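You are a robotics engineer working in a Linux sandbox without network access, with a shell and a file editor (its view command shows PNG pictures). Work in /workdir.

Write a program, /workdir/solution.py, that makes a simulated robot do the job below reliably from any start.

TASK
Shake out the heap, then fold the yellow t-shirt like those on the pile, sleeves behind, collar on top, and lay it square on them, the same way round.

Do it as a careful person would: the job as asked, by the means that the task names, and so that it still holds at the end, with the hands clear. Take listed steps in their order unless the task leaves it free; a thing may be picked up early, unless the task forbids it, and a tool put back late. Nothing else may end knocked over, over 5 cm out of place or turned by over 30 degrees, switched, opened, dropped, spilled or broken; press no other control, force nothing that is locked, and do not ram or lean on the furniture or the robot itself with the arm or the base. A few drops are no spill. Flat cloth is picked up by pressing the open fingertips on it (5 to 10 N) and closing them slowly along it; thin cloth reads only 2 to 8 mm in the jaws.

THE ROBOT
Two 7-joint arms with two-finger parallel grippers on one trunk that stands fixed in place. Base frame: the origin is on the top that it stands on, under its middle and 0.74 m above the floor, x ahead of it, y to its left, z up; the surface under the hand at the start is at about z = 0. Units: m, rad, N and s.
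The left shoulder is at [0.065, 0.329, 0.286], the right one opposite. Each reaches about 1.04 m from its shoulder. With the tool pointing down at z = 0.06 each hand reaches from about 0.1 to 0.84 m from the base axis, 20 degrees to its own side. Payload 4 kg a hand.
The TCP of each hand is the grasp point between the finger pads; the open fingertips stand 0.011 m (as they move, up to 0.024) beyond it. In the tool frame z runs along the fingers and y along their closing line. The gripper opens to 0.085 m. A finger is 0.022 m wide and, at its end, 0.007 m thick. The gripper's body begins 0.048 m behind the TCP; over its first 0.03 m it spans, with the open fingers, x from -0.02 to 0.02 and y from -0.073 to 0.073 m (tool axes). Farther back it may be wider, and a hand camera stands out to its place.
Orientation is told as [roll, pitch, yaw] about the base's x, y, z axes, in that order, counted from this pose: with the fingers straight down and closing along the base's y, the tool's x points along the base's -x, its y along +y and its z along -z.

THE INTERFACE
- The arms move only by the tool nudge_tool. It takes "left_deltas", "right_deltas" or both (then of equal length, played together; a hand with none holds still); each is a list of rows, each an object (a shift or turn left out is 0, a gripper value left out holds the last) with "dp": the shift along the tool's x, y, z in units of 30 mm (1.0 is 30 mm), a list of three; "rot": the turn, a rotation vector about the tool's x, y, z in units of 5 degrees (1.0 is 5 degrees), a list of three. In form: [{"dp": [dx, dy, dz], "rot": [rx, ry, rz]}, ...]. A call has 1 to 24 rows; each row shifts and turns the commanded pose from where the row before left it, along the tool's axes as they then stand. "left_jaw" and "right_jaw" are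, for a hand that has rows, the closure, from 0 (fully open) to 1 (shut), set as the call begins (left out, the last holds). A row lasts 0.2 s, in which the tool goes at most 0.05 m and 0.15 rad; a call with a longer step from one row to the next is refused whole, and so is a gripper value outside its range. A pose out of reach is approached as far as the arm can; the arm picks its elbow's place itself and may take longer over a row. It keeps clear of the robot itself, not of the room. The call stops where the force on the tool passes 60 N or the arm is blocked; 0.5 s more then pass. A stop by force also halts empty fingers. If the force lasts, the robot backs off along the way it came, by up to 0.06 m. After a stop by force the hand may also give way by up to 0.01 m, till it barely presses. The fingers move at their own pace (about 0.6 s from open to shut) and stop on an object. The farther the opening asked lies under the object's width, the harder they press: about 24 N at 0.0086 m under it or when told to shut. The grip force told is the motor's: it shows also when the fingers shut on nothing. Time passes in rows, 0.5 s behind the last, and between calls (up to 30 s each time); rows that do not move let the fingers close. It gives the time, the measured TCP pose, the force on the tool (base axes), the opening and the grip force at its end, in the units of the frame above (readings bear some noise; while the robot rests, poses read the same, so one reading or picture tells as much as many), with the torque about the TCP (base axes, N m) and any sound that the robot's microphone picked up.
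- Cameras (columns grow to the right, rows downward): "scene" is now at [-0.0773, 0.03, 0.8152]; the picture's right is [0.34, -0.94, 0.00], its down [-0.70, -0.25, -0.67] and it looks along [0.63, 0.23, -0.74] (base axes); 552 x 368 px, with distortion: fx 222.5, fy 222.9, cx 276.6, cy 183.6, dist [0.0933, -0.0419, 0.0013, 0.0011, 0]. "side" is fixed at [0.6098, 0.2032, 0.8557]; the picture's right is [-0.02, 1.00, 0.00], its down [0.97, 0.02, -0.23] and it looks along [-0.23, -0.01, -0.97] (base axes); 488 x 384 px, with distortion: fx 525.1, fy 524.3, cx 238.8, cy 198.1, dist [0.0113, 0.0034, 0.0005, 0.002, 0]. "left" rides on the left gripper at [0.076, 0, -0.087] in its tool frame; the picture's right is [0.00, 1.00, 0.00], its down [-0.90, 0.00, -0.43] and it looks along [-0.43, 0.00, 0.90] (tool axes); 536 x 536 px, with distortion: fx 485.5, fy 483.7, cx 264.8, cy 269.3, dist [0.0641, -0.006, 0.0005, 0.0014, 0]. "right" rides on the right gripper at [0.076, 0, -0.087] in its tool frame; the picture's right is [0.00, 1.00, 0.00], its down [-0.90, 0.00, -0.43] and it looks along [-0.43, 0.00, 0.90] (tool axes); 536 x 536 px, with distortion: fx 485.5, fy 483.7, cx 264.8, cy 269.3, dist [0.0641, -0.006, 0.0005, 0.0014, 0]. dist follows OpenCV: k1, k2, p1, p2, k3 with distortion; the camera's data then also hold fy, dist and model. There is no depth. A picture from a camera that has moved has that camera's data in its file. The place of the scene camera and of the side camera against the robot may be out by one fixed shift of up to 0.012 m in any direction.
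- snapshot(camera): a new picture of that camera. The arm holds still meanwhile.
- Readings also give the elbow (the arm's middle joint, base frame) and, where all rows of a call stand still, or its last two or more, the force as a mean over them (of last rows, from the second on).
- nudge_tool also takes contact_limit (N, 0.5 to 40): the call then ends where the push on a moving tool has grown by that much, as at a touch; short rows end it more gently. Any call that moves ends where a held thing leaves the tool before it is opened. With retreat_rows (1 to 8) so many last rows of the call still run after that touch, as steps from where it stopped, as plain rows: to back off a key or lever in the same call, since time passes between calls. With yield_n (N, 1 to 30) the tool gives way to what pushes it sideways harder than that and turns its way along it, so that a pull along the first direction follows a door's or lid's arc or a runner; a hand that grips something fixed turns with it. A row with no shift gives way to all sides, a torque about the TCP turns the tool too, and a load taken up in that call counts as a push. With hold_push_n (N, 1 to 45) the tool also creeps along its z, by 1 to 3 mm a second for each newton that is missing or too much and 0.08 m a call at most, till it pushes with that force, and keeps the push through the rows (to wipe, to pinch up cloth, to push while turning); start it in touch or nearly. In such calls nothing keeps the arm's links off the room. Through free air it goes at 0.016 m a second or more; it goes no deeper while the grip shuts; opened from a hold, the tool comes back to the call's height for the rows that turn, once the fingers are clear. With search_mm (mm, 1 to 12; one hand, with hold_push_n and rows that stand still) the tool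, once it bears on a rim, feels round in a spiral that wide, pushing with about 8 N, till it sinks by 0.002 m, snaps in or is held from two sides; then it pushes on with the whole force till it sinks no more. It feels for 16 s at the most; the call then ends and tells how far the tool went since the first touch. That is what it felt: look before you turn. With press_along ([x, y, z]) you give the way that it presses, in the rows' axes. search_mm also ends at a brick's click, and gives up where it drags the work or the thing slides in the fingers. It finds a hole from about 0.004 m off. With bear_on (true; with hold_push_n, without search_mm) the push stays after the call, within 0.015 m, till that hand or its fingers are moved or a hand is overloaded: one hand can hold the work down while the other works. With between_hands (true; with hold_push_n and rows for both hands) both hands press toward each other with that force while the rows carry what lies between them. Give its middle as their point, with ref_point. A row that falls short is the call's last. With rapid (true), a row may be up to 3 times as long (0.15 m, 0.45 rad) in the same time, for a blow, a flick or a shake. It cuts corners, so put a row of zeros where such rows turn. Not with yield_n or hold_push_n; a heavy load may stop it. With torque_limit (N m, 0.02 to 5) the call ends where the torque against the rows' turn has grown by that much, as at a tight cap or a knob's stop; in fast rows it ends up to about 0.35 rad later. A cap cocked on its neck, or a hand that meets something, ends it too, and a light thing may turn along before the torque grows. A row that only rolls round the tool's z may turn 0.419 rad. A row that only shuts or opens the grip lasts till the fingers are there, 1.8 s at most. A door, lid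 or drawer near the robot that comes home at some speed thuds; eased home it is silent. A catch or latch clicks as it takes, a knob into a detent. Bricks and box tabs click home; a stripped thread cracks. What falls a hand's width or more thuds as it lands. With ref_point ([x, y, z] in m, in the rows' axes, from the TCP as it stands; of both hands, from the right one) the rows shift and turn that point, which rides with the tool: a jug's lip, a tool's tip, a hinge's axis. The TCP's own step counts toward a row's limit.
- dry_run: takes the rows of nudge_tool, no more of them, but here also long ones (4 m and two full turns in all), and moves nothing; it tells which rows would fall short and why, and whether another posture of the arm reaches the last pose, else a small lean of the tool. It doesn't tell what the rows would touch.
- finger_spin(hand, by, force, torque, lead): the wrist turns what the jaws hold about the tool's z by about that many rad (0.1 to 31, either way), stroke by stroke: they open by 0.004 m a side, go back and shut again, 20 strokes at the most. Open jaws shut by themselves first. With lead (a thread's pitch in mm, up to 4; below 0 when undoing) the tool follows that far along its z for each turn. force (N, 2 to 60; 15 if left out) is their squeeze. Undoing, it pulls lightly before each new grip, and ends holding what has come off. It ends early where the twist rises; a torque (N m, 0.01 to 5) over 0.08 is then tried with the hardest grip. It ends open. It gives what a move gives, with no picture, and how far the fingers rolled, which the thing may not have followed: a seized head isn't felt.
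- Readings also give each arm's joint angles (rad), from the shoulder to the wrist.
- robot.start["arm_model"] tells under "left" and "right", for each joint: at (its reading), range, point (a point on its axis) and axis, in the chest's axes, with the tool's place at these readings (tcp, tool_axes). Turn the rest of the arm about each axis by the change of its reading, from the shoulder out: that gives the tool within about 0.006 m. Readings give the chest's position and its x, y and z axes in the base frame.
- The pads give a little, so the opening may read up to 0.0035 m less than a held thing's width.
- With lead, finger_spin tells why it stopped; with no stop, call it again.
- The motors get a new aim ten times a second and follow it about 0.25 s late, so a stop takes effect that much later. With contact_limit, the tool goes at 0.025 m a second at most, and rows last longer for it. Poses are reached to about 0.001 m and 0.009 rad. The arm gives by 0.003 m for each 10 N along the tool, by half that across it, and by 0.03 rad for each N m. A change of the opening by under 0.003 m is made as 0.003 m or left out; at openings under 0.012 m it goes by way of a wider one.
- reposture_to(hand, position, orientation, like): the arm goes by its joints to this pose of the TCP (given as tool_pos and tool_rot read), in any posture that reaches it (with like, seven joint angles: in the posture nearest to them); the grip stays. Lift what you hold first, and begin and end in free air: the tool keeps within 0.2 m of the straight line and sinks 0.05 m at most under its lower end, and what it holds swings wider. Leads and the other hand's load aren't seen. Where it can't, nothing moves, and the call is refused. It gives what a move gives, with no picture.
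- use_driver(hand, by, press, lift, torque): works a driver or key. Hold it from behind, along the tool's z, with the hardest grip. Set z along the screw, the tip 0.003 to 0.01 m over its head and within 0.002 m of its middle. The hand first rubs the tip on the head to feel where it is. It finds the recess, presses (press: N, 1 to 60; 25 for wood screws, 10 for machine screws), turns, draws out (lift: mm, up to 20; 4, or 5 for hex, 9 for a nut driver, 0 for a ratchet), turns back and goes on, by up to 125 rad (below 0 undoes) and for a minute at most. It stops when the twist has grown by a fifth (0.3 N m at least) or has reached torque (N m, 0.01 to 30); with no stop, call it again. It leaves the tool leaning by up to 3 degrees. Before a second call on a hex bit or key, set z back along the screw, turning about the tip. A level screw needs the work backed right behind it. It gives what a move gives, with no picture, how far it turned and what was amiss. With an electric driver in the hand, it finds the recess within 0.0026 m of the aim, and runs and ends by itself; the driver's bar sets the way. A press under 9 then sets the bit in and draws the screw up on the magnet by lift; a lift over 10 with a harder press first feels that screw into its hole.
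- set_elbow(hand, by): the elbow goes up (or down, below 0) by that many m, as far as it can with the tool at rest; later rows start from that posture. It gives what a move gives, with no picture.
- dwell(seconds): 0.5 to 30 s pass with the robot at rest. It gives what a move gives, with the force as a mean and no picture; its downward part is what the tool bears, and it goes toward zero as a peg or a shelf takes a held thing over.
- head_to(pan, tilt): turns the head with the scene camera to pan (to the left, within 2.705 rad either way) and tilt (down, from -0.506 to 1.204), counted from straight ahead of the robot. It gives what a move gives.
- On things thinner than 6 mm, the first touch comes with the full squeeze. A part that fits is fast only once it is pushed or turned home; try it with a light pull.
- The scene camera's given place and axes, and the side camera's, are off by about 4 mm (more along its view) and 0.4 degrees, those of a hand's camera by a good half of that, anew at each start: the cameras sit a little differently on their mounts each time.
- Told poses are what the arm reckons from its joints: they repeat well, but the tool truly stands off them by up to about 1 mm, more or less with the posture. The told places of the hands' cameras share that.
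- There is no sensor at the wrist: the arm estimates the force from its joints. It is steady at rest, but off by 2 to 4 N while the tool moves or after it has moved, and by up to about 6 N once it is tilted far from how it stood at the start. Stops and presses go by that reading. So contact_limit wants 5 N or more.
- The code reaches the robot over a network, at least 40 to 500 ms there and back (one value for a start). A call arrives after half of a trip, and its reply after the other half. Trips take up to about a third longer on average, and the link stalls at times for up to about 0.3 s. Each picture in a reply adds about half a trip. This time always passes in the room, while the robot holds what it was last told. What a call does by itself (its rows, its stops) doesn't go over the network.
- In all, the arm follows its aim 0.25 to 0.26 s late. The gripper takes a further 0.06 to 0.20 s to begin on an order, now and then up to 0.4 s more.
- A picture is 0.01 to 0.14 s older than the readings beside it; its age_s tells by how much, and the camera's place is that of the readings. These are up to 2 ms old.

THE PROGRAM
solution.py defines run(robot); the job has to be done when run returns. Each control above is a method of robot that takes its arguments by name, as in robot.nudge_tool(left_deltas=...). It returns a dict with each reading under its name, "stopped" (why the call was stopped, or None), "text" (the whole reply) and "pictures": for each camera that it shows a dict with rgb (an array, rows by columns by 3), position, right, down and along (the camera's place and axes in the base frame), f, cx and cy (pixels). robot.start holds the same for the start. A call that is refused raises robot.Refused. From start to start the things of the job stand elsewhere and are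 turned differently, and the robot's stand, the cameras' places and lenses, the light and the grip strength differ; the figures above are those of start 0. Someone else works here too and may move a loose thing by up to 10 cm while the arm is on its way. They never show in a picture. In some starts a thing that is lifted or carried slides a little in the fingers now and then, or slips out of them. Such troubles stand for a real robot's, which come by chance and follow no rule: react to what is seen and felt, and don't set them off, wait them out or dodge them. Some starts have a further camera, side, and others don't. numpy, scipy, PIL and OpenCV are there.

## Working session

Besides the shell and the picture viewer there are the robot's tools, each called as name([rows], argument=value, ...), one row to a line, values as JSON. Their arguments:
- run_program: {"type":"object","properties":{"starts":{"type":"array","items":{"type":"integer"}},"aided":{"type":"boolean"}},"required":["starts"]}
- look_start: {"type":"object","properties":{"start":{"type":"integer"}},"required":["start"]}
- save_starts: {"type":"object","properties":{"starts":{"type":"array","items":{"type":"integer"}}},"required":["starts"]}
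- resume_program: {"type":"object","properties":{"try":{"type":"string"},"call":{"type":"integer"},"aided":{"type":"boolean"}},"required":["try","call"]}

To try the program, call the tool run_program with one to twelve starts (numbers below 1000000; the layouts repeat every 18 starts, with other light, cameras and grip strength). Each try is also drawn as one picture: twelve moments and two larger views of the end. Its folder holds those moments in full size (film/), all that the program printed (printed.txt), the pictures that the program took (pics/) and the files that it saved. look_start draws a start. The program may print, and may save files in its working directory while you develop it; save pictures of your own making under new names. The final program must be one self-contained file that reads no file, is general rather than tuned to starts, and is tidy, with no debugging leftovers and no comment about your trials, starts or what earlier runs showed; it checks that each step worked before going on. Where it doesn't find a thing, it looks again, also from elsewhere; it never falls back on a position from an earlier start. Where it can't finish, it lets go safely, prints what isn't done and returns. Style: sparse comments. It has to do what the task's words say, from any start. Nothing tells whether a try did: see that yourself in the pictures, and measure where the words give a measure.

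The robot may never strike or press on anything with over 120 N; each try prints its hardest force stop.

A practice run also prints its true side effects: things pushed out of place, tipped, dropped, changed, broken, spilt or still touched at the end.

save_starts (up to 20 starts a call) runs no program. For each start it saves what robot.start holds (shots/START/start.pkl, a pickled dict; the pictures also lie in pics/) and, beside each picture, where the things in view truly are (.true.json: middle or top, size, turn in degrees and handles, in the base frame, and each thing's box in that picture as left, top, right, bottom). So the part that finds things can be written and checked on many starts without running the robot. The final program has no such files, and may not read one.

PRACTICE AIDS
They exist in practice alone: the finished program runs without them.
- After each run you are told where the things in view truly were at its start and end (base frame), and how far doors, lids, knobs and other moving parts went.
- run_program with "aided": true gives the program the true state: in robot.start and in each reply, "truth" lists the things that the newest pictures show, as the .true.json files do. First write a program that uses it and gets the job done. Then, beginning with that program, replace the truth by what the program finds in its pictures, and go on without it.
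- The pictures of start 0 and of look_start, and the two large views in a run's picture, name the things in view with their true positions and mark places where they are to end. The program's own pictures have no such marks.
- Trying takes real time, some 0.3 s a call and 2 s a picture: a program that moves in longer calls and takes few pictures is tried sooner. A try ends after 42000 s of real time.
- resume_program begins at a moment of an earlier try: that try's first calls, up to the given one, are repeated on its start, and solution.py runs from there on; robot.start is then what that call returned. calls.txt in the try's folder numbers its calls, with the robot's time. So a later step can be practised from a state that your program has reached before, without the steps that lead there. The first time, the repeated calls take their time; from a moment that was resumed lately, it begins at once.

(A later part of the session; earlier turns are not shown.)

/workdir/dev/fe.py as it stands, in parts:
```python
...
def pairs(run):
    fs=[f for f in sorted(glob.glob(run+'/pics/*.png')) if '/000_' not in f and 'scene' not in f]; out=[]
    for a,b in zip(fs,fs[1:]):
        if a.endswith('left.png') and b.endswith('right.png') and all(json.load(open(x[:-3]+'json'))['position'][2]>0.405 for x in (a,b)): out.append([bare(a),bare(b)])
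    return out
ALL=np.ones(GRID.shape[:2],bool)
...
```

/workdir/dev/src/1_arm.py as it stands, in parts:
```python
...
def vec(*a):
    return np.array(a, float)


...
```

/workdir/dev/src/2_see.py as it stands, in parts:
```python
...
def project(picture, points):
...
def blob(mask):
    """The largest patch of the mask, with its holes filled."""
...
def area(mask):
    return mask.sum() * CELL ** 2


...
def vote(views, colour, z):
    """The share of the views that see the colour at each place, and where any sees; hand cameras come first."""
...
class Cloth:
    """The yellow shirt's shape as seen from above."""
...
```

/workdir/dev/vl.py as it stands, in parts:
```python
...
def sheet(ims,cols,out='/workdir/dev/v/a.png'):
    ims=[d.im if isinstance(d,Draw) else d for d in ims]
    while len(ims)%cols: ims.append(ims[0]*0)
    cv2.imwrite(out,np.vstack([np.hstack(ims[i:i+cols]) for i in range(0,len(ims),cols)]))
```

```bash
cd /workdir/dev; cat cl.py fe.py fs.py cf.py col.py big.py; ls ../runs | tail -60 | tr '\n' ' '
```

```text
# per case: packet on table, hanging (both cameras), on pile (both cameras, close-up)
from chk import *
px=int(os.environ.get('PX',270)); ims=[]
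def crop(v,c,z,half):
    u,w=project(v.picture,vec(*c,z))[0].astype(int); im=np.pad(v.picture['rgb'][...,::-1],((300,300),(300,300),(0,0)))[w+300-half:w+300+half,u+300-half:u+300+half]
    return cv2.resize(im,(px,px),interpolation=cv2.INTER_CUBIC)
for arg in sys.argv[1:]:
    run=sorted(glob.glob(f'../runs/*_start{arg}'))[-1]; T=truepile(arg); Ls=pairs(run)
    a,b,qs,tips=[x for x in hang(run) if x[3][0][2]>0.2 and norm(x[3][0][:2]-T.middle)<0.17][0]
    n=int(os.path.basename(a)[:3]); bef=[L for L in Ls if L[0].n<n][-1]; aft=[L for L in Ls if L[0].n>n][0]
    row=[crop(bef[0],Cloth(bef,ALL,0.015).middle,0.015,125)]+[cv2.resize(bare(f).picture['rgb'][...,::-1],(px,px)) for f in (a,b)]+[crop(v,T.middle+0.06*T.way,0.06,105) for v in aft]
    cv2.putText(row[0],arg,(3,18),0,0.6,(0,0,0),2); ims+=row
sheet(ims,5)
# runs without a log: python3 fe.py RUN starts -> flat/strip/packet/final sheet and measures
from vl import *
def bare(f):
    p=load(f); v=View.__new__(View); v.camera=f.split('_')[-1][:-4]; v.picture=p; v.maps={}; v.n=int(os.path.basename(f)[:3]); v.file=f
    r,c=p['rgb'].shape[:2]; v.clear=np.zeros((r,c),np.uint8); v.clear[2:-2,2:-2]=1
    y,x=(np.mgrid[:r,:c]-vec(p['cy'],p['cx'])[:,None,None])/p['f']; v.clear[(y>0.12)&(np.abs(x)>0.32)]=0
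    return v
def pairs(run):
    fs=[f for f in sorted(glob.glob(run+'/pics/*.png')) if '/000_' not in f and 'scene' not in f]; out=[]
    for a,b in zip(fs,fs[1:]):
        if a.endswith('left.png') and b.endswith('right.png') and all(json.load(open(x[:-3]+'json'))['position'][2]>0.405 for x in (a,b)): out.append([bare(a),bare(b)])
    return out
ALL=np.ones(GRID.shape[:2],bool)
def truepile(S):
    b=lay.truth(int(S)%18)['folded blue t-shirt']; P=Pile.__new__(Pile); P.middle=np.array(b['centre'][:2]); P.way=heading(math.radians(b['yaw']+90)); P.top,P.length,P.width=0.052,0.229,0.189
    return P
if __name__=='__main__':
    px=int(os.environ.get('PX',300)); ims=[]
    for S in sys.argv[2:]:
        Ls=pairs(f'../runs/{sys.argv[1]}_start{S}'); T=truepile(S); L=Ls[-1]
        P=[Pile(x) for x in Ls[::-1][1:4] if x[0].picture['position'][2]<0.55 and abs(x[0].picture['position'][2]-0.5)*abs(x[0].picture['position'][2]-0.42)<1e-3 and area(vote(x,blue,0.044)[0]>0.4)>0.025][0]
        K=Packet(Cloth(L,ALL,P.top+0.015),P.way)
        print(S,'size %.0f x %.0f (pile seen %.0f x %.0f) fill %.2f turn %+.1f crease %.1f'%(K.length*1e3,K.width*1e3,P.length*1e3,P.width*1e3,K.cloth.area/K.length/K.width,math.degrees(wrap(bearing(K.way)-bearing(T.way))),K.creases()*1e4),'corners vs seen pile',(K.beyond(P)*1e3).round().astype(int).tolist(),'worst vs true %.0f'%(np.abs(K.beyond(T)).max()*1e3))
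        for v in L:
            u,w=project(v.picture,vec(*T.middle,0.06))[0].astype(int); im=np.pad(v.picture['rgb'][...,::-1],((200,200),(200,200),(0,0)))[w+60:w+340,u+60:u+340]
            im=cv2.resize(im,(px,px),interpolation=cv2.INTER_CUBIC); cv2.putText(im,S,(3,18),0,0.6,(0,0,0),2); ims.append(im)
    sheet(ims,4)
# all looks of log-less runs: python3 fs.py RUN start[:first] ...
from fe import *
px=int(os.environ.get('PX',180)); ims=[]; cols=int(os.environ.get('COLS',8))
for a in sys.argv[2:]:
    S,_,k=a.partition(':'); T=truepile(S); row=[]
    for L in pairs(f'../runs/{sys.argv[1]}_start{S}')[int(k or 0):]:
        m=blob(vote(L,yellow,0.005)[0]>0.5); A=area(m); c=GRID[m].mean(0) if m.any() else T.middle
        half=0.3 if A>0.1 else 0.26 if A>0.06 else 0.17; z=0.065 if norm(c-T.middle)<0.07 else 0.008
        d=Draw(rgbmap(L,z),c,half,(px+.5)*CELL/2/half); d.text(f'{S} #{L[0].n}'); row.append(d.im[:px,:px])
    ims+=row+[row[0]*0]*(-len(row)%cols)
sheet(ims,cols)
# cross fold: where the fingertips pinched (strip frame), and the overshoot of the top layer
from chk import *
from multiprocessing import Pool
def pose(h,f):
    j=json.load(open(f[:-3]+'json')); r,d,al=(np.array(j[k]) for k in ('right','down','along')); x=unit(-0.903*d-0.43*al); z=unit(-0.43*d+0.903*al)
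    R=np.stack([x,np.cross(z,x),z],-1); return to_pose(h,np.array(j['position'])-R@CAMERA,R)
def low(run):
    fs=[f for f in sorted(glob.glob(run+'/pics/*.png')) if '/000_' not in f and 'scene' not in f]; out=[]
    for a,b in zip(fs,fs[1:]):
        if a.endswith('left.png') and b.endswith('right.png'):
            qs=[pose(h,f) for h,f in zip(HANDS,(a,b))]; tips=[fingertips(q) for q in qs]
            if all(0.07<t[2]<0.105 for t in tips) and 0.1<norm(tips[0]-tips[1])<0.2: out.append((int(os.path.basename(a)[:3]),qs,tips))
    return out
def one(run):
    Ls=pairs(run); out=[]
    for n,qs,tips in low(run):
        bef=[L for L in Ls if L[0].n<n][-1]; aft=[L for L in Ls if L[0].n>n]
        try:
            C=Cloth(bef,ALL)
            if not(0.06<C.area<0.09) or C.motif>0.001: continue
            mid=(tips[0]+tips[1])[:2]/2; way=unit(C.middle-mid); f=Frame(C.middle+way*0.21,way).fitted(C,(FOLDED_SIDE,FOLDED_SIDE))
            C1=Cloth(aft[1],ALL,0.015); K=Packet(C1,f.way)
            if C1.motif<0.001: continue
        except Exception as e: continue
        st=[f.local(fingertips(shifted(q,0,slide(q[3],f.way,0.043)))[:2]) for q in qs]
        e=f.ends(C,[0.054,-0.054,0.0]); s=f.local(K.middle)[0]; fold=s+K.length/2; col=s-K.length/2
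        sh=f.ends(C,[x[1] for x in st])[1]
        out.append((col,run[8:],'tips s %.0f %.0f t %.0f %.0f edge %.0f %.0f collar %.0f %.0f hem %.0f | fold %.0f collar at %.0f  turn %+.1f yaw off %+.0f %+.0f'%(st[0][0]*1e3,st[1][0]*1e3,st[0][1]*1e3,st[1][1]*1e3,*sh*1e3,*e[1][:2]*1e3,e[0].mean()*1e3,fold*1e3,col*1e3,math.degrees(wrap(bearing(K.way)-bearing(f.way))),*[math.degrees(wrap(2*(q[3]-bearing(perp(f.way))))/2) for q in qs]),[np.mean([x[0] for x in st]),e[1][:2].mean(),fold,col]))
    return out
if __name__=='__main__':
    R=sum(Pool(2).map(one,sorted(glob.glob('../runs/01[45689]_start*'))),[])
    for r in sorted(R): print(*r[1:3])
    X=np.array([r[3] for r in R]); print(X.mean(0),X.std(0)); print(np.corrcoef(X.T).round(2)); print(np.polyfit(X[:,0],X[:,3],1),np.polyfit(X[:,0],X[:,2],1))
# packet on the table, pinch depth, and how the collar end came to lie
from chk import *
from multiprocessing import Pool
def one(run):
    S=int(run.split('start')[-1]); T=truepile(S); Ls=pairs(run); out=[]
    for a,b,qs,tips in hang(run):
        if not(tips[0][2]>0.2 and norm(tips[0][:2]-T.middle)<0.17): continue
        n=int(os.path.basename(a)[:3]); bef=[L for L in Ls if L[0].n<n]; aft=[L for L in Ls if L[0].n>n]
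        if not aft: continue
        try:
            P=[Pile(x) for x in bef[::-1][1:3]if area(vote(x,blue,0.044)[0]>0.4)>0.028][0]
            C0=Cloth(bef[-1],ALL,0.015); mo=GRID[opened(vote(bef[-1],red,0.015)[0]>0.4,0.004)&C0.mask].mean(0); w=unit(C0.middle-mo)
            ax=long_axis(C0.outline); w=max((ax,-ax,perp(ax),-perp(ax)),key=lambda v:v@w); K0=Packet(C0,w)
            C=Cloth(aft[0],ALL,P.top+0.015); K=Packet(C,P.way)
        except Exception as e: continue
        hg=tips[0][2]-P.top-0.035; e=K0.frame.ends(C0,[0.07,-0.07],-0.16)[0]
        D=cv2.distanceTransform((~C.mask).astype(np.uint8),cv2.DIST_L2,5)*CELL; s=Frame(P.middle,P.way).local(GRID)[0]
        pos=(K.middle-P.middle)@P.way
        out.append((K0.length-hg,run[8:],'L0 %.0f hang %.0f in %.0f from shoulder %.0f %.0f | L %.0f dL %+.0f collar at %+.0f fold at %+.0f bare %.0f turn %+.1f'%(K0.length*1e3,hg*1e3,(K0.length-hg)*1e3,*((K0.length/2-hg-e)*1e3),K.length*1e3,(K.length-K0.length)*1e3,(pos+K.length/2-P.length/2)*1e3,(K.length/2-pos-P.length/2)*1e3,(D*P.mask)[s<0].max()*1e3,math.degrees(wrap(bearing(K.way)-bearing(P.way))))))
    return out
if __name__=='__main__':
    R=sum(Pool(2).map(one,sorted(sum([glob.glob(f'../runs/{r}_start*') for r in sys.argv[1:]],[]))),[])
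    for r in sorted(R)[::-1]: print(*r[1:])
import glob,sys,cv2,numpy as np
ims=[]
for a in sys.argv[1:]:
    run,n=a.split(':'); f=glob.glob(f'/workdir/runs/{run}*/pics/{n}_*.png')[0]; im=cv2.imread(f); cv2.putText(im,a,(2,16),0,0.6,(0,0,255),1); ims.append(im[:536,:536] if im.shape[0]>=536 else cv2.resize(im,(536,536)))
while len(ims)%3: ims.append(0*ims[0])
cv2.imwrite('/workdir/dev/v/a.png',np.vstack([np.hstack(ims[i:i+3]) for i in range(0,len(ims),3)]))
015_start338 015_start339 016_start342 016_start343 016_start344 016_start345 016_start347 016_start349 016_start350 016_start351 016_start352 016_start356 016_start358 016_start359 017_start356 018_start360 018_start361 018_start362 018_start364 018_start365 018_start366 018_start370 018_start371 018_start372 018_start373 018_start374 018_start375 019_start380 019_start381 019_start382 019_start384 019_start385 019_start386 019_start387 019_start389 019_start390 019_start393 019_start394 019_start395 020_start394 021_start394 022_start394 023_start394 024_start394 025_start394 026_start394 027_start394 028_start394 030_start387 030_start396 030_start397 030_start398 030_start399 030_start402 030_start403 030_start404 030_start407 030_start408 030_start412 030_start413 
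```

```bash
cd /workdir/dev; python3 - <<'E'
from fe import *
ims=[]
px=400
def crop(v,c,z,half):
    u,w=project(v.picture,vec(*c,z))[0].astype(int); im=np.pad(v.picture['rgb'][...,::-1],((300,300),(300,300),(0,0)))[w+300-half:w+300+half,u+300-half:u+300+half]
    return cv2.resize(im,(px,px),interpolation=cv2.INTER_CUBIC)
for S in ('387','399','396'):
    Ls=pairs(f'../runs/030_start{S}')
    print(S,[(L[0].n,round(area(blob(vote(L,yellow,0.005)[0]>0.5)),3)) for L in Ls])
    A=[area(blob(vote(L,yellow,0.005)[0]>0.5)) for L in Ls]
    i=[k for k in range(2,len(A)) if 0.06<A[k]<0.09 and k+2<len(A) and 0.03<A[k+2]<0.052 and A[k+1]<0.052][0]
    for L,half in ((Ls[i],230),(Ls[i+2],125)):
        c=Cloth(L,ALL,0.01).middle
        for v in L:
            im=crop(v,c,0.01,half); cv2.putText(im,f'{S} #{v.n}',(3,18),0,0.6,(0,0,0),2); ims.append(im)
sheet(ims,4)
E
```

```text
387 [(2, np.float64(0.028)), (6, np.float64(0.028)), (27, np.float64(0.098)), (47, np.float64(0.14)), (62, np.float64(0.115)), (74, np.float64(0.11)), (88, np.float64(0.09)), (101, np.float64(0.081)), (115, np.float64(0.016)), (120, np.float64(0.037)), (151, np.float64(0.042))]
399 [(2, np.float64(0.029)), (6, np.float64(0.028)), (28, np.float64(0.093)), (49, np.float64(0.135)), (63, np.float64(0.11)), (77, np.float64(0.105)), (91, np.float64(0.081)), (105, np.float64(0.075)), (119, np.float64(0.015)), (123, np.float64(0.029)), (152, np.float64(0.025)), (155, np.float64(0.037)), (160, np.float64(0.026)), (183, np.float64(0.044)), (186, np.float64(0.045)), (210, np.float64(0.033)), (215, np.float64(0.032)), (239, np.float64(0.036)), (244, np.float64(0.037))]Traceback (most recent call last):
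  File "<stdin>", line 11, in <module>
IndexError: list index out of range
```

View /workdir/dev/v/a.png

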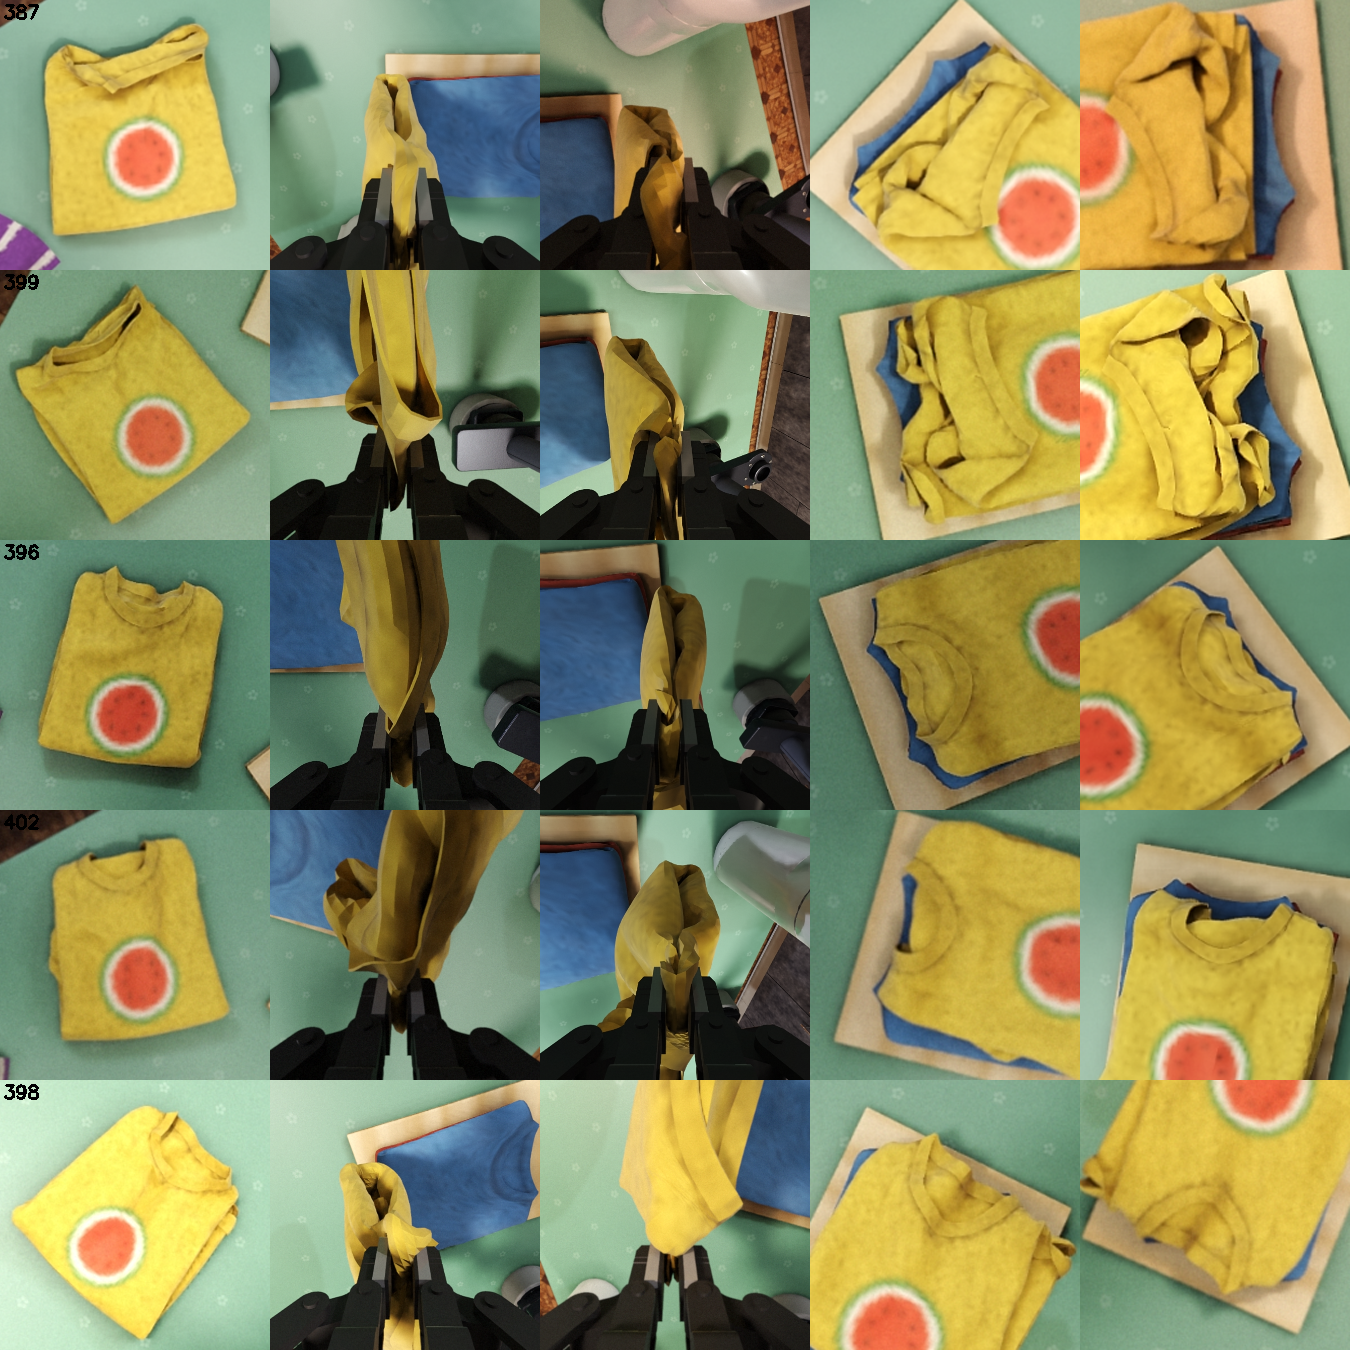

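```bash
cd /workdir/dev; cat > st.py <<'E'
from fe import *
ims=[]
px=int(os.environ.get('PX',340))
def crop(v,c,z,half):
    u,w=project(v.picture,vec(*c,z))[0].astype(int); im=np.pad(v.picture['rgb'][...,::-1],((300,300),(300,300),(0,0)))[w+300-half:w+300+half,u+300-half:u+300+half]
    return cv2.resize(im,(px,px),interpolation=cv2.INTER_CUBIC)
for S in sys.argv[1:]:
    run=sorted(glob.glob(f'../runs/*_start{S}'))[-1]
    Ls=pairs(run)
    A=[area(blob(vote(L,yellow,0.005)[0]>0.5)) for L in Ls]
    i=[k for k in range(2,len(A)) if 0.06<A[k]<0.095 and k+2<len(A) and 0.025<A[k+2]<0.052 and A[k+1]<0.052][0]
    for L,half in ((Ls[i],210),(Ls[i+2],125)):
        c=Cloth(L,ALL,0.01).middle
        for v in L:
            im=crop(v,c,0.01,half); cv2.putText(im,f'{S} #{v.n}',(3,18),0,0.6,(0,0,0),2); ims.append(im)
sheet(ims,4)
E
python3 st.py 387 399 396 402
```

```text
(no output)
```

View /workdir/dev/v/a.png

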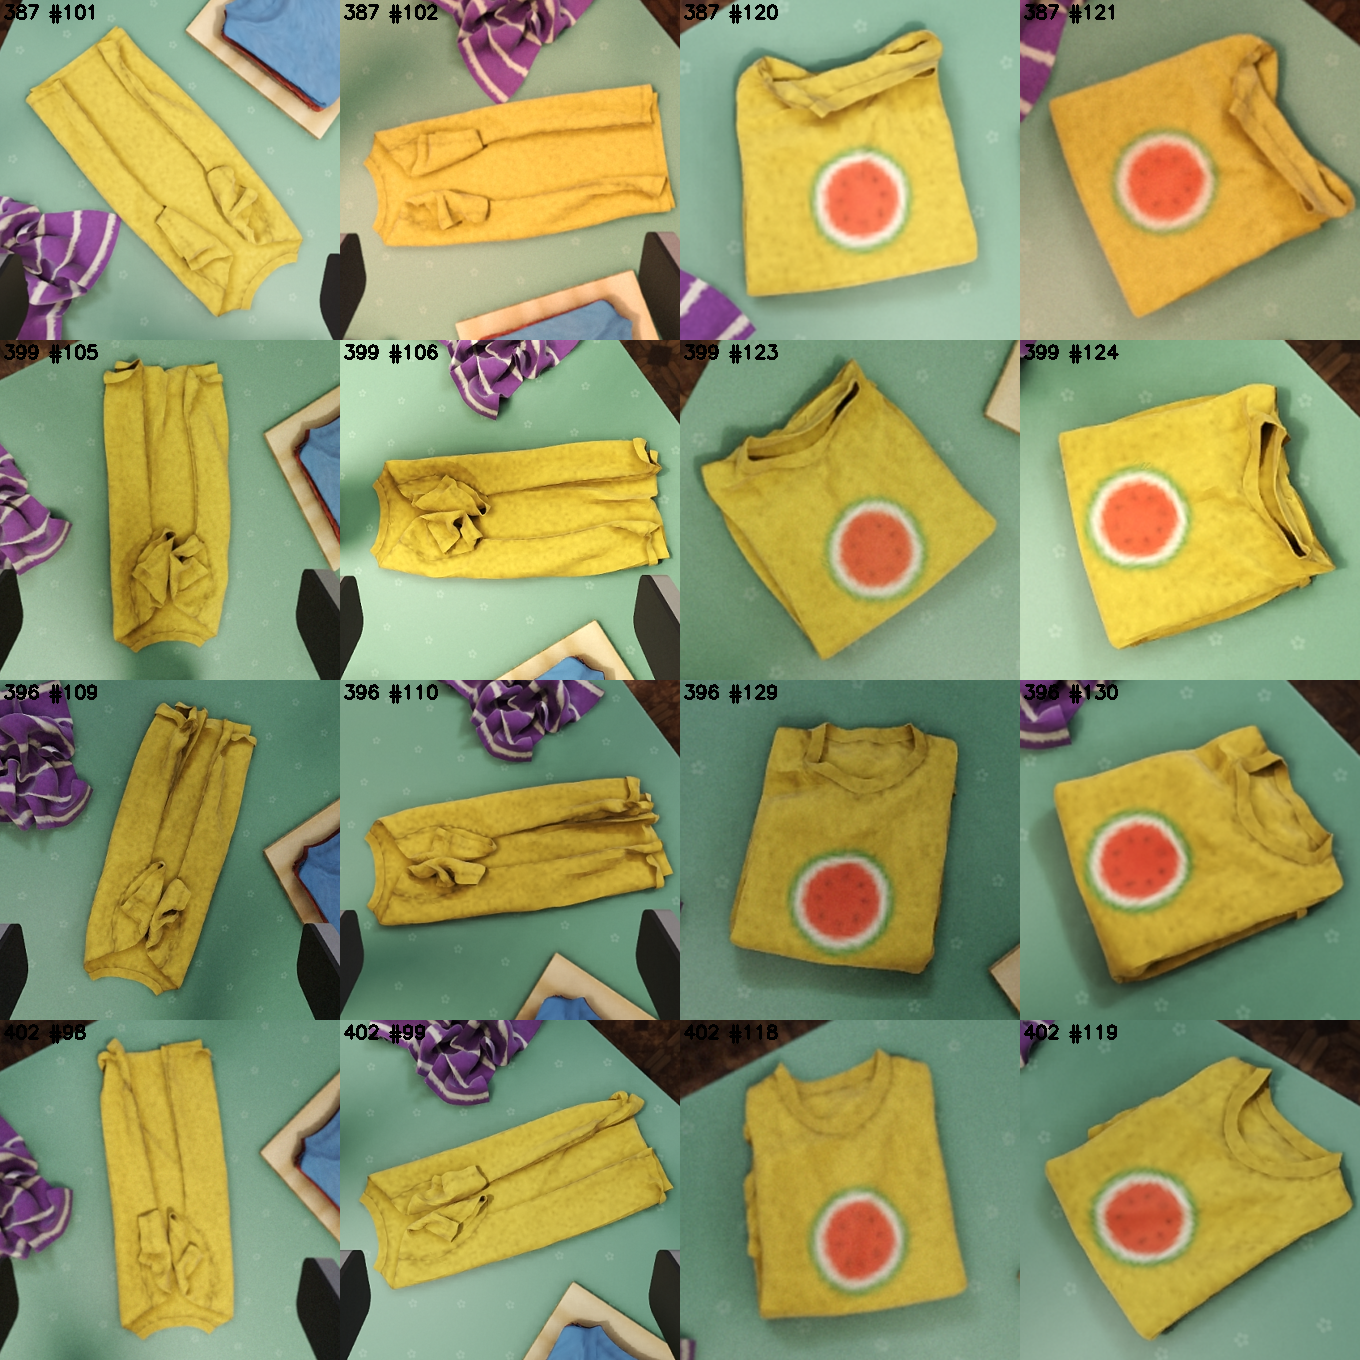

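```bash
cd /workdir/dev; python3 col.py 030; sed -i 's#01\[45689\]_start#03[0-9]_start#' cf.py; python3 cf.py; ls toy ../runs/019_start387 ../runs/030_start387 ../runs/030_start387/film; cat chk.py | head -40
```

```text
030_start413 L0 220 hang 149 in 71 from shoulder 65 62 | L 218 dL -2 collar at +12 fold at -10 bare 4 turn +3.7
030_start398 L0 217 hang 148 in 70 from shoulder 54 45 | L 206 dL -12 collar at +2 fold at -16 bare 13 turn -6.9
030_start412 L0 219 hang 152 in 66 from shoulder 50 57 | L 217 dL -2 collar at +7 fold at -7 bare 4 turn -3.4
030_start387 L0 213 hang 147 in 65 from shoulder 52 66 | L 201 dL -12 collar at -19 fold at +0 bare 28 turn -1.1
030_start396 L0 207 hang 143 in 64 from shoulder 53 58 | L 210 dL +4 collar at -11 fold at -4 bare 24 turn -4.9
030_start407 L0 220 hang 157 in 63 from shoulder 48 50 | L 220 dL +0 collar at +8 fold at -8 bare 13 turn -4.9
030_start402 L0 208 hang 146 in 62 from shoulder 30 60 | L 210 dL +2 collar at -2 fold at -4 bare 22 turn -3.7
030_start403 L0 219 hang 157 in 61 from shoulder 44 51 | L 218 dL -0 collar at -2 fold at +4 bare 12 turn -4.0
030_start408 L0 222 hang 166 in 56 from shoulder 36 49 | L 224 dL +2 collar at +6 fold at +0 bare 2 turn +0.3
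030_start404 L0 206 hang 150 in 56 from shoulder 52 52 | L 217 dL +11 collar at -8 fold at +4 bare 17 turn +1.4
030_start399 L0 200 hang 149 in 51 from shoulder 46 52 | L 200 dL -0 collar at -8 fold at -8 bare 22 turn +0.0
030_start402 tips s 378 384 t 70 -67 edge 419 424 collar 427 429 hem 3 | fold 188 collar at -37  turn +3.4 yaw off -6 +0
030_start413 tips s 376 386 t 70 -66 edge 418 426 collar 432 433 hem 4 | fold 187 collar at -33  turn +1.4 yaw off -0 +17
030_start387 tips s 366 376 t 74 -68 edge 421 433 collar 436 440 hem -2 | fold 186 collar at -26  turn +1.4 yaw off -17 -6
030_start396 tips s 383 383 t 62 -68 edge 426 423 collar 431 431 hem 5 | fold 191 collar at -25  turn +5.2 yaw off -0 +0
030_start407 tips s 385 384 t 65 -68 edge 425 423 collar 428 428 hem 2 | fold 195 collar at -24  turn +0.3 yaw off -6 +6
030_start398 tips s 380 388 t 69 -60 edge 419 428 collar 430 432 hem 5 | fold 196 collar at -22  turn +2.0 yaw off -0 +17
030_start408 tips s 382 386 t 68 -69 edge 423 428 collar 433 437 hem -2 | fold 201 collar at -21  turn -2.3 yaw off -11 -0
030_start403 tips s 385 389 t 76 -70 edge 424 428 collar 435 432 hem 0 | fold 200 collar at -19  turn +0.3 yaw off -17 +0
030_start412 tips s 380 387 t 67 -62 edge 418 429 collar 430 437 hem -0 | fold 200 collar at -19  turn -0.3 yaw off -17 -0
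030_start404 tips s 385 391 t 71 -69 edge 423 428 collar 436 437 hem -3 | fold 198 collar at -8  turn -3.7 yaw off -17 -11
030_start399 tips s 380 383 t 73 -63 edge 419 422 collar 429 427 hem 3 | fold 194 collar at -7  turn +1.4 yaw off -17 -6
[ 0.38265682  0.43227273  0.19408702 -0.02190563] [0.00419504 0.00329161 0.00510957 0.00860192]
[[ 1.   -0.21  0.75  0.42]
 [-0.21  1.    0.14  0.16]
 [ 0.75  0.14  1.    0.62]
 [ 0.42  0.16  0.62  1.  ]]
[ 0.86113632 -0.35142531] [ 0.91474005 -0.1559445 ]
../runs/019_start387:
calls.txt
film.png
printed.txt
solution.py

../runs/030_start387:
calls.txt
film
film.png
pics
printed.txt
solution.py

../runs/030_start387/film:
00_0s.png
01_18s.png
02_36s.png
03_59s.png
04_79s.png
05_98s.png
06_112s.png
07_136s.png
08_163s.png
09_193s.png
10_216s.png
11_252s.png

toy:
E1.pkl
cmp.py
ev.py
lag.py
lag.txt
opt.py
rod.py
show.py
v0.py
v1.py
v2.py
from fe import *
import types
def hang(run):
    fs=[f for f in sorted(glob.glob(run+'/pics/*.png')) if '/000_' not in f and 'scene' not in f]; out=[]
    for a,b in zip(fs,fs[1:]):
        if not(a.endswith('left.png') and b.endswith('right.png')): continue
        js=[json.load(open(x[:-3]+'json')) for x in (a,b)]; qs=[]
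        for h,j in zip(HANDS,js):
            r,d,al=(np.array(j[k]) for k in ('right','down','along')); x=unit(-0.903*d-0.43*al); z=unit(-0.43*d+0.903*al)
            R=np.stack([x,np.cross(z,x),z],-1); qs.append(to_pose(h,np.array(j['position'])-R@CAMERA,R))
        tips=[fingertips(q) for q in qs]
        if all(0.125<t[2]<0.28 for t in tips) and 0.1<norm(tips[0]-tips[1])<0.18: out.append((a,b,qs,tips))
    return out
if __name__=='__main__':
  for run in sorted(glob.glob(f'../runs/{sys.argv[1]}_start*')):
    S=int(run.split('start')[-1]); Ls=pairs(run); res=[]
    for a,b,qs,tips in hang(run):
        J=Job.__new__(Job); J.arms=types.SimpleNamespace(aim=dict(zip(HANDS,qs))); J.line=unit((tips[0]-tips[1])[:2]); J.view=lambda h:bare({'left':a,'right':b}[h])
        area0=area; got=[]
        import vl
        def spy(m): got.append(round(area0(m)*1e4,1)); return area0(m)
        vl.area=spy; r=[bool(J.hem_dropped(h)) for h in HANDS]; vl.area=area0
        res.append((os.path.basename(a)[:3],'z%.2f'%tips[0][2],*[float(g) for g in got],'DROP' if any(r) else ''))
    try:
        L=Ls[-1]; P=[Pile(x) for x in Ls[::-1][1:6] if abs(x[0].picture['position'][2]-0.5)*abs(x[0].picture['position'][2]-0.42)<5e-4 and area(vote(x,blue,0.044)[0]>0.4)>0.028][0]
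        K=Packet(Cloth(L,ALL,P.top+0.015),P.way); f=K.fills(P)
    except Exception as e: f=repr(e)
    print(S,'fills',f,res)
```

```bash
cd /workdir/dev; ls ../runs/030_start397/pics | grep png | tr '\n' ' '; python3 big.py 030_start397:002 030_start397:003 030_start397:004 030_start397:006 030_start397:007 030_start397:010
```

```text
000_left.png 000_right.png 000_scene.png 000_side.png 002_left.png 003_right.png 004_scene.png 007_left.png 008_right.png 012_left.png 013_right.png 032_left.png 033_right.png 038_left.png 039_right.png 056_left.png 057_right.png 061_left.png 062_right.png 077_left.png 078_right.png 081_left.png 083_left.png 084_right.png 087_left.png 090_left.png 091_right.png 094_left.png 096_left.png 097_right.png 101_left.png 104_left.png 105_right.png 109_left.png 113_left.png 114_right.png 117_left.png 121_left.png 122_right.png 124_left.png 125_right.png 126_scene.png 128_left.png 129_right.png 133_left.png 136_left.png 137_right.png 140_left.png 142_left.png 143_right.png 145_left.png 147_left.png 148_right.png 151_left.png 153_left.png 154_right.png 156_left.png 158_left.png 159_right.png 163_left.png 166_left.png 167_right.png 171_left.png 174_left.png 175_right.png 178_left.png 180_left.png 181_right.png 184_left.png 188_left.png 189_right.png 191_left.png 192_right.png 193_scene.png 195_left.png 196_right.png 199_left.png 203_left.png 204_right.png 206_left.png 208_left.png 209_right.png 212_left.png 216_left.png 217_right.png 220_left.png 224_left.png 225_right.png 228_left.png 231_left.png 232_right.png 236_left.png 239_left.png 240_right.png 242_left.png 244_left.png 245_right.png 248_left.png 250_left.png 251_right.png 253_left.png 255_left.png 256_right.png 258_left.png 259_right.png 260_scene.png 262_left.png 263_right.png 266_left.png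 269_left.png 270_right.png 273_left.png 275_left.png 276_right.png 278_left.png 280_left.png 281_right.png 283_left.png 285_left.png 286_right.png 290_left.png 293_left.png 294_right.png 296_left.png 298_left.png 299_right.png 303_left.png 306_left.png 307_right.png 310_left.png 313_left.png 314_right.png 317_left.png 319_left.png 320_right.png Traceback (most recent call last):
  File "/workdir/dev/big.py", line 4, in <module>
    run,n=a.split(':'); f=glob.glob(f'/workdir/runs/{run}*/pics/{n}_*.png')[0]; im=cv2.imread(f); cv2.putText(im,a,(2,16),0,0.6,(0,0,255),1); ims.append(im[:536,:536] if im.shape[0]>=536 else cv2.resize(im,(536,536)))
                          ~~~~~~~~~~~~~~~~~~~~~~~~~~~~~~~~~~~~~~~~~~~~~~~~~^^^
IndexError: list index out of range
```

View /workdir/dev/v/a.png

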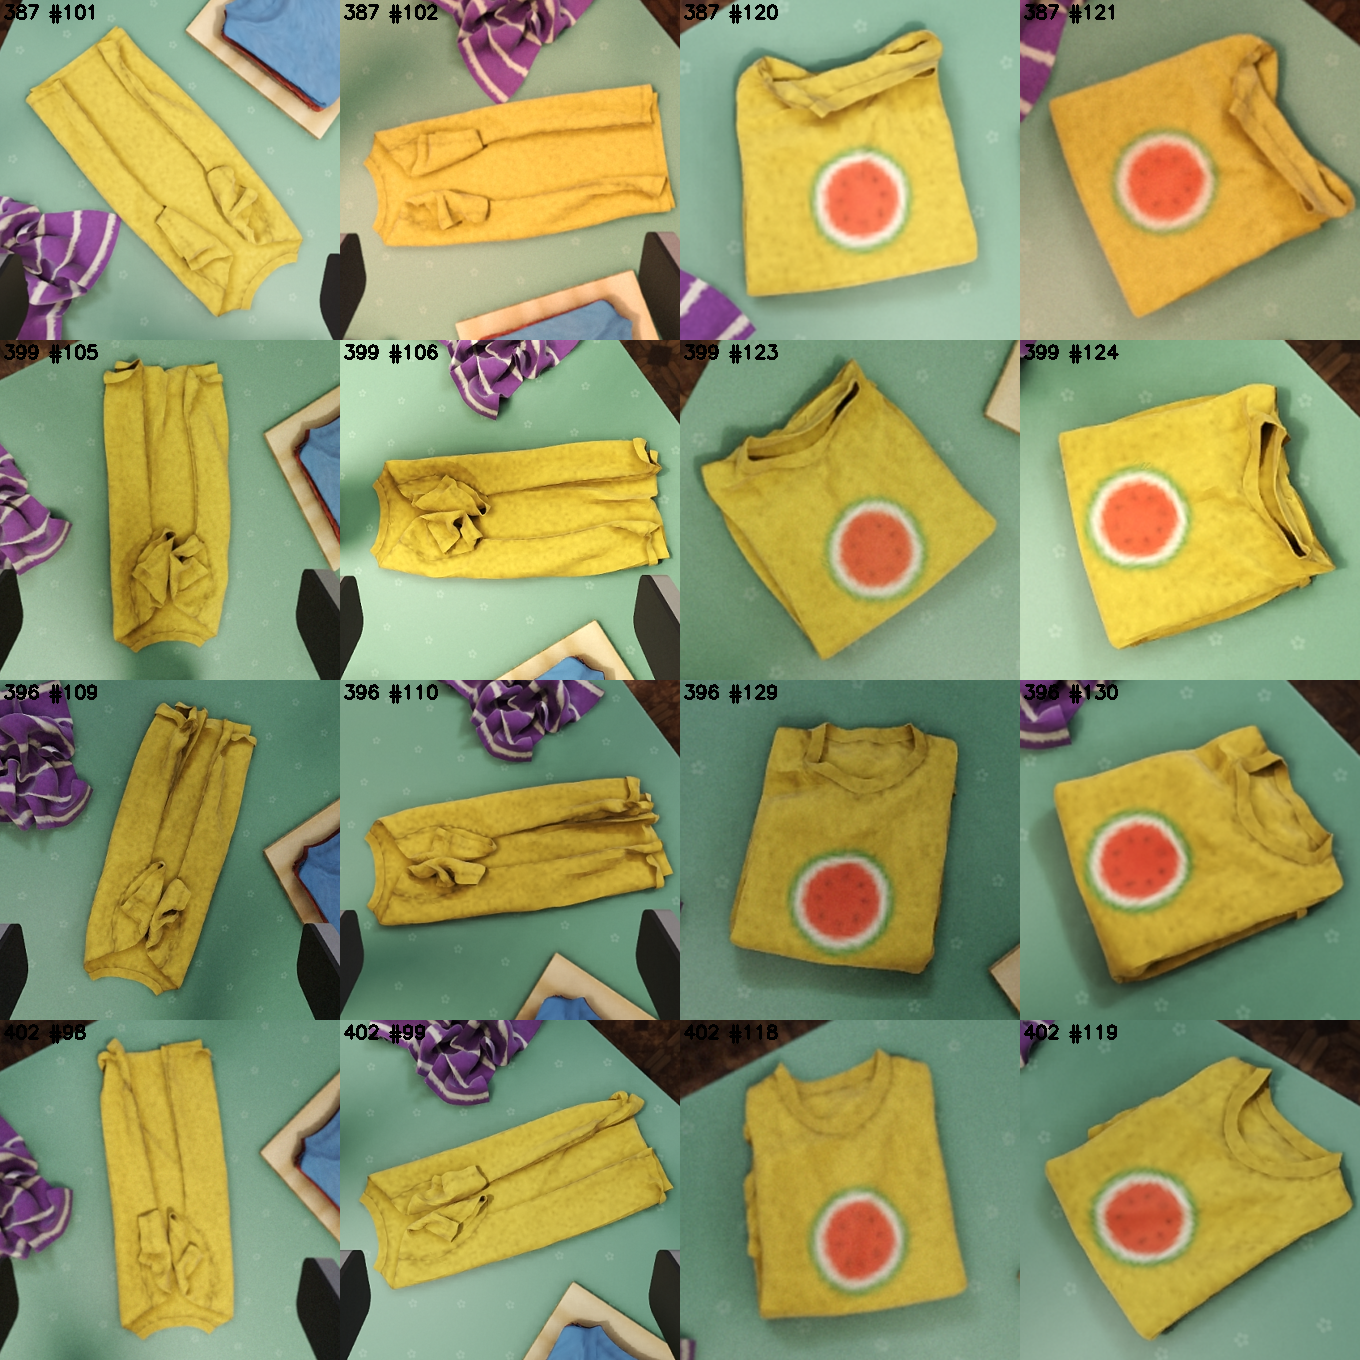

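```bash
cd /workdir/dev; python3 big.py 030_start397:002 030_start397:003 030_start397:077 030_start397:078 030_start397:081 030_start397:083
```

```text
(no output)
```

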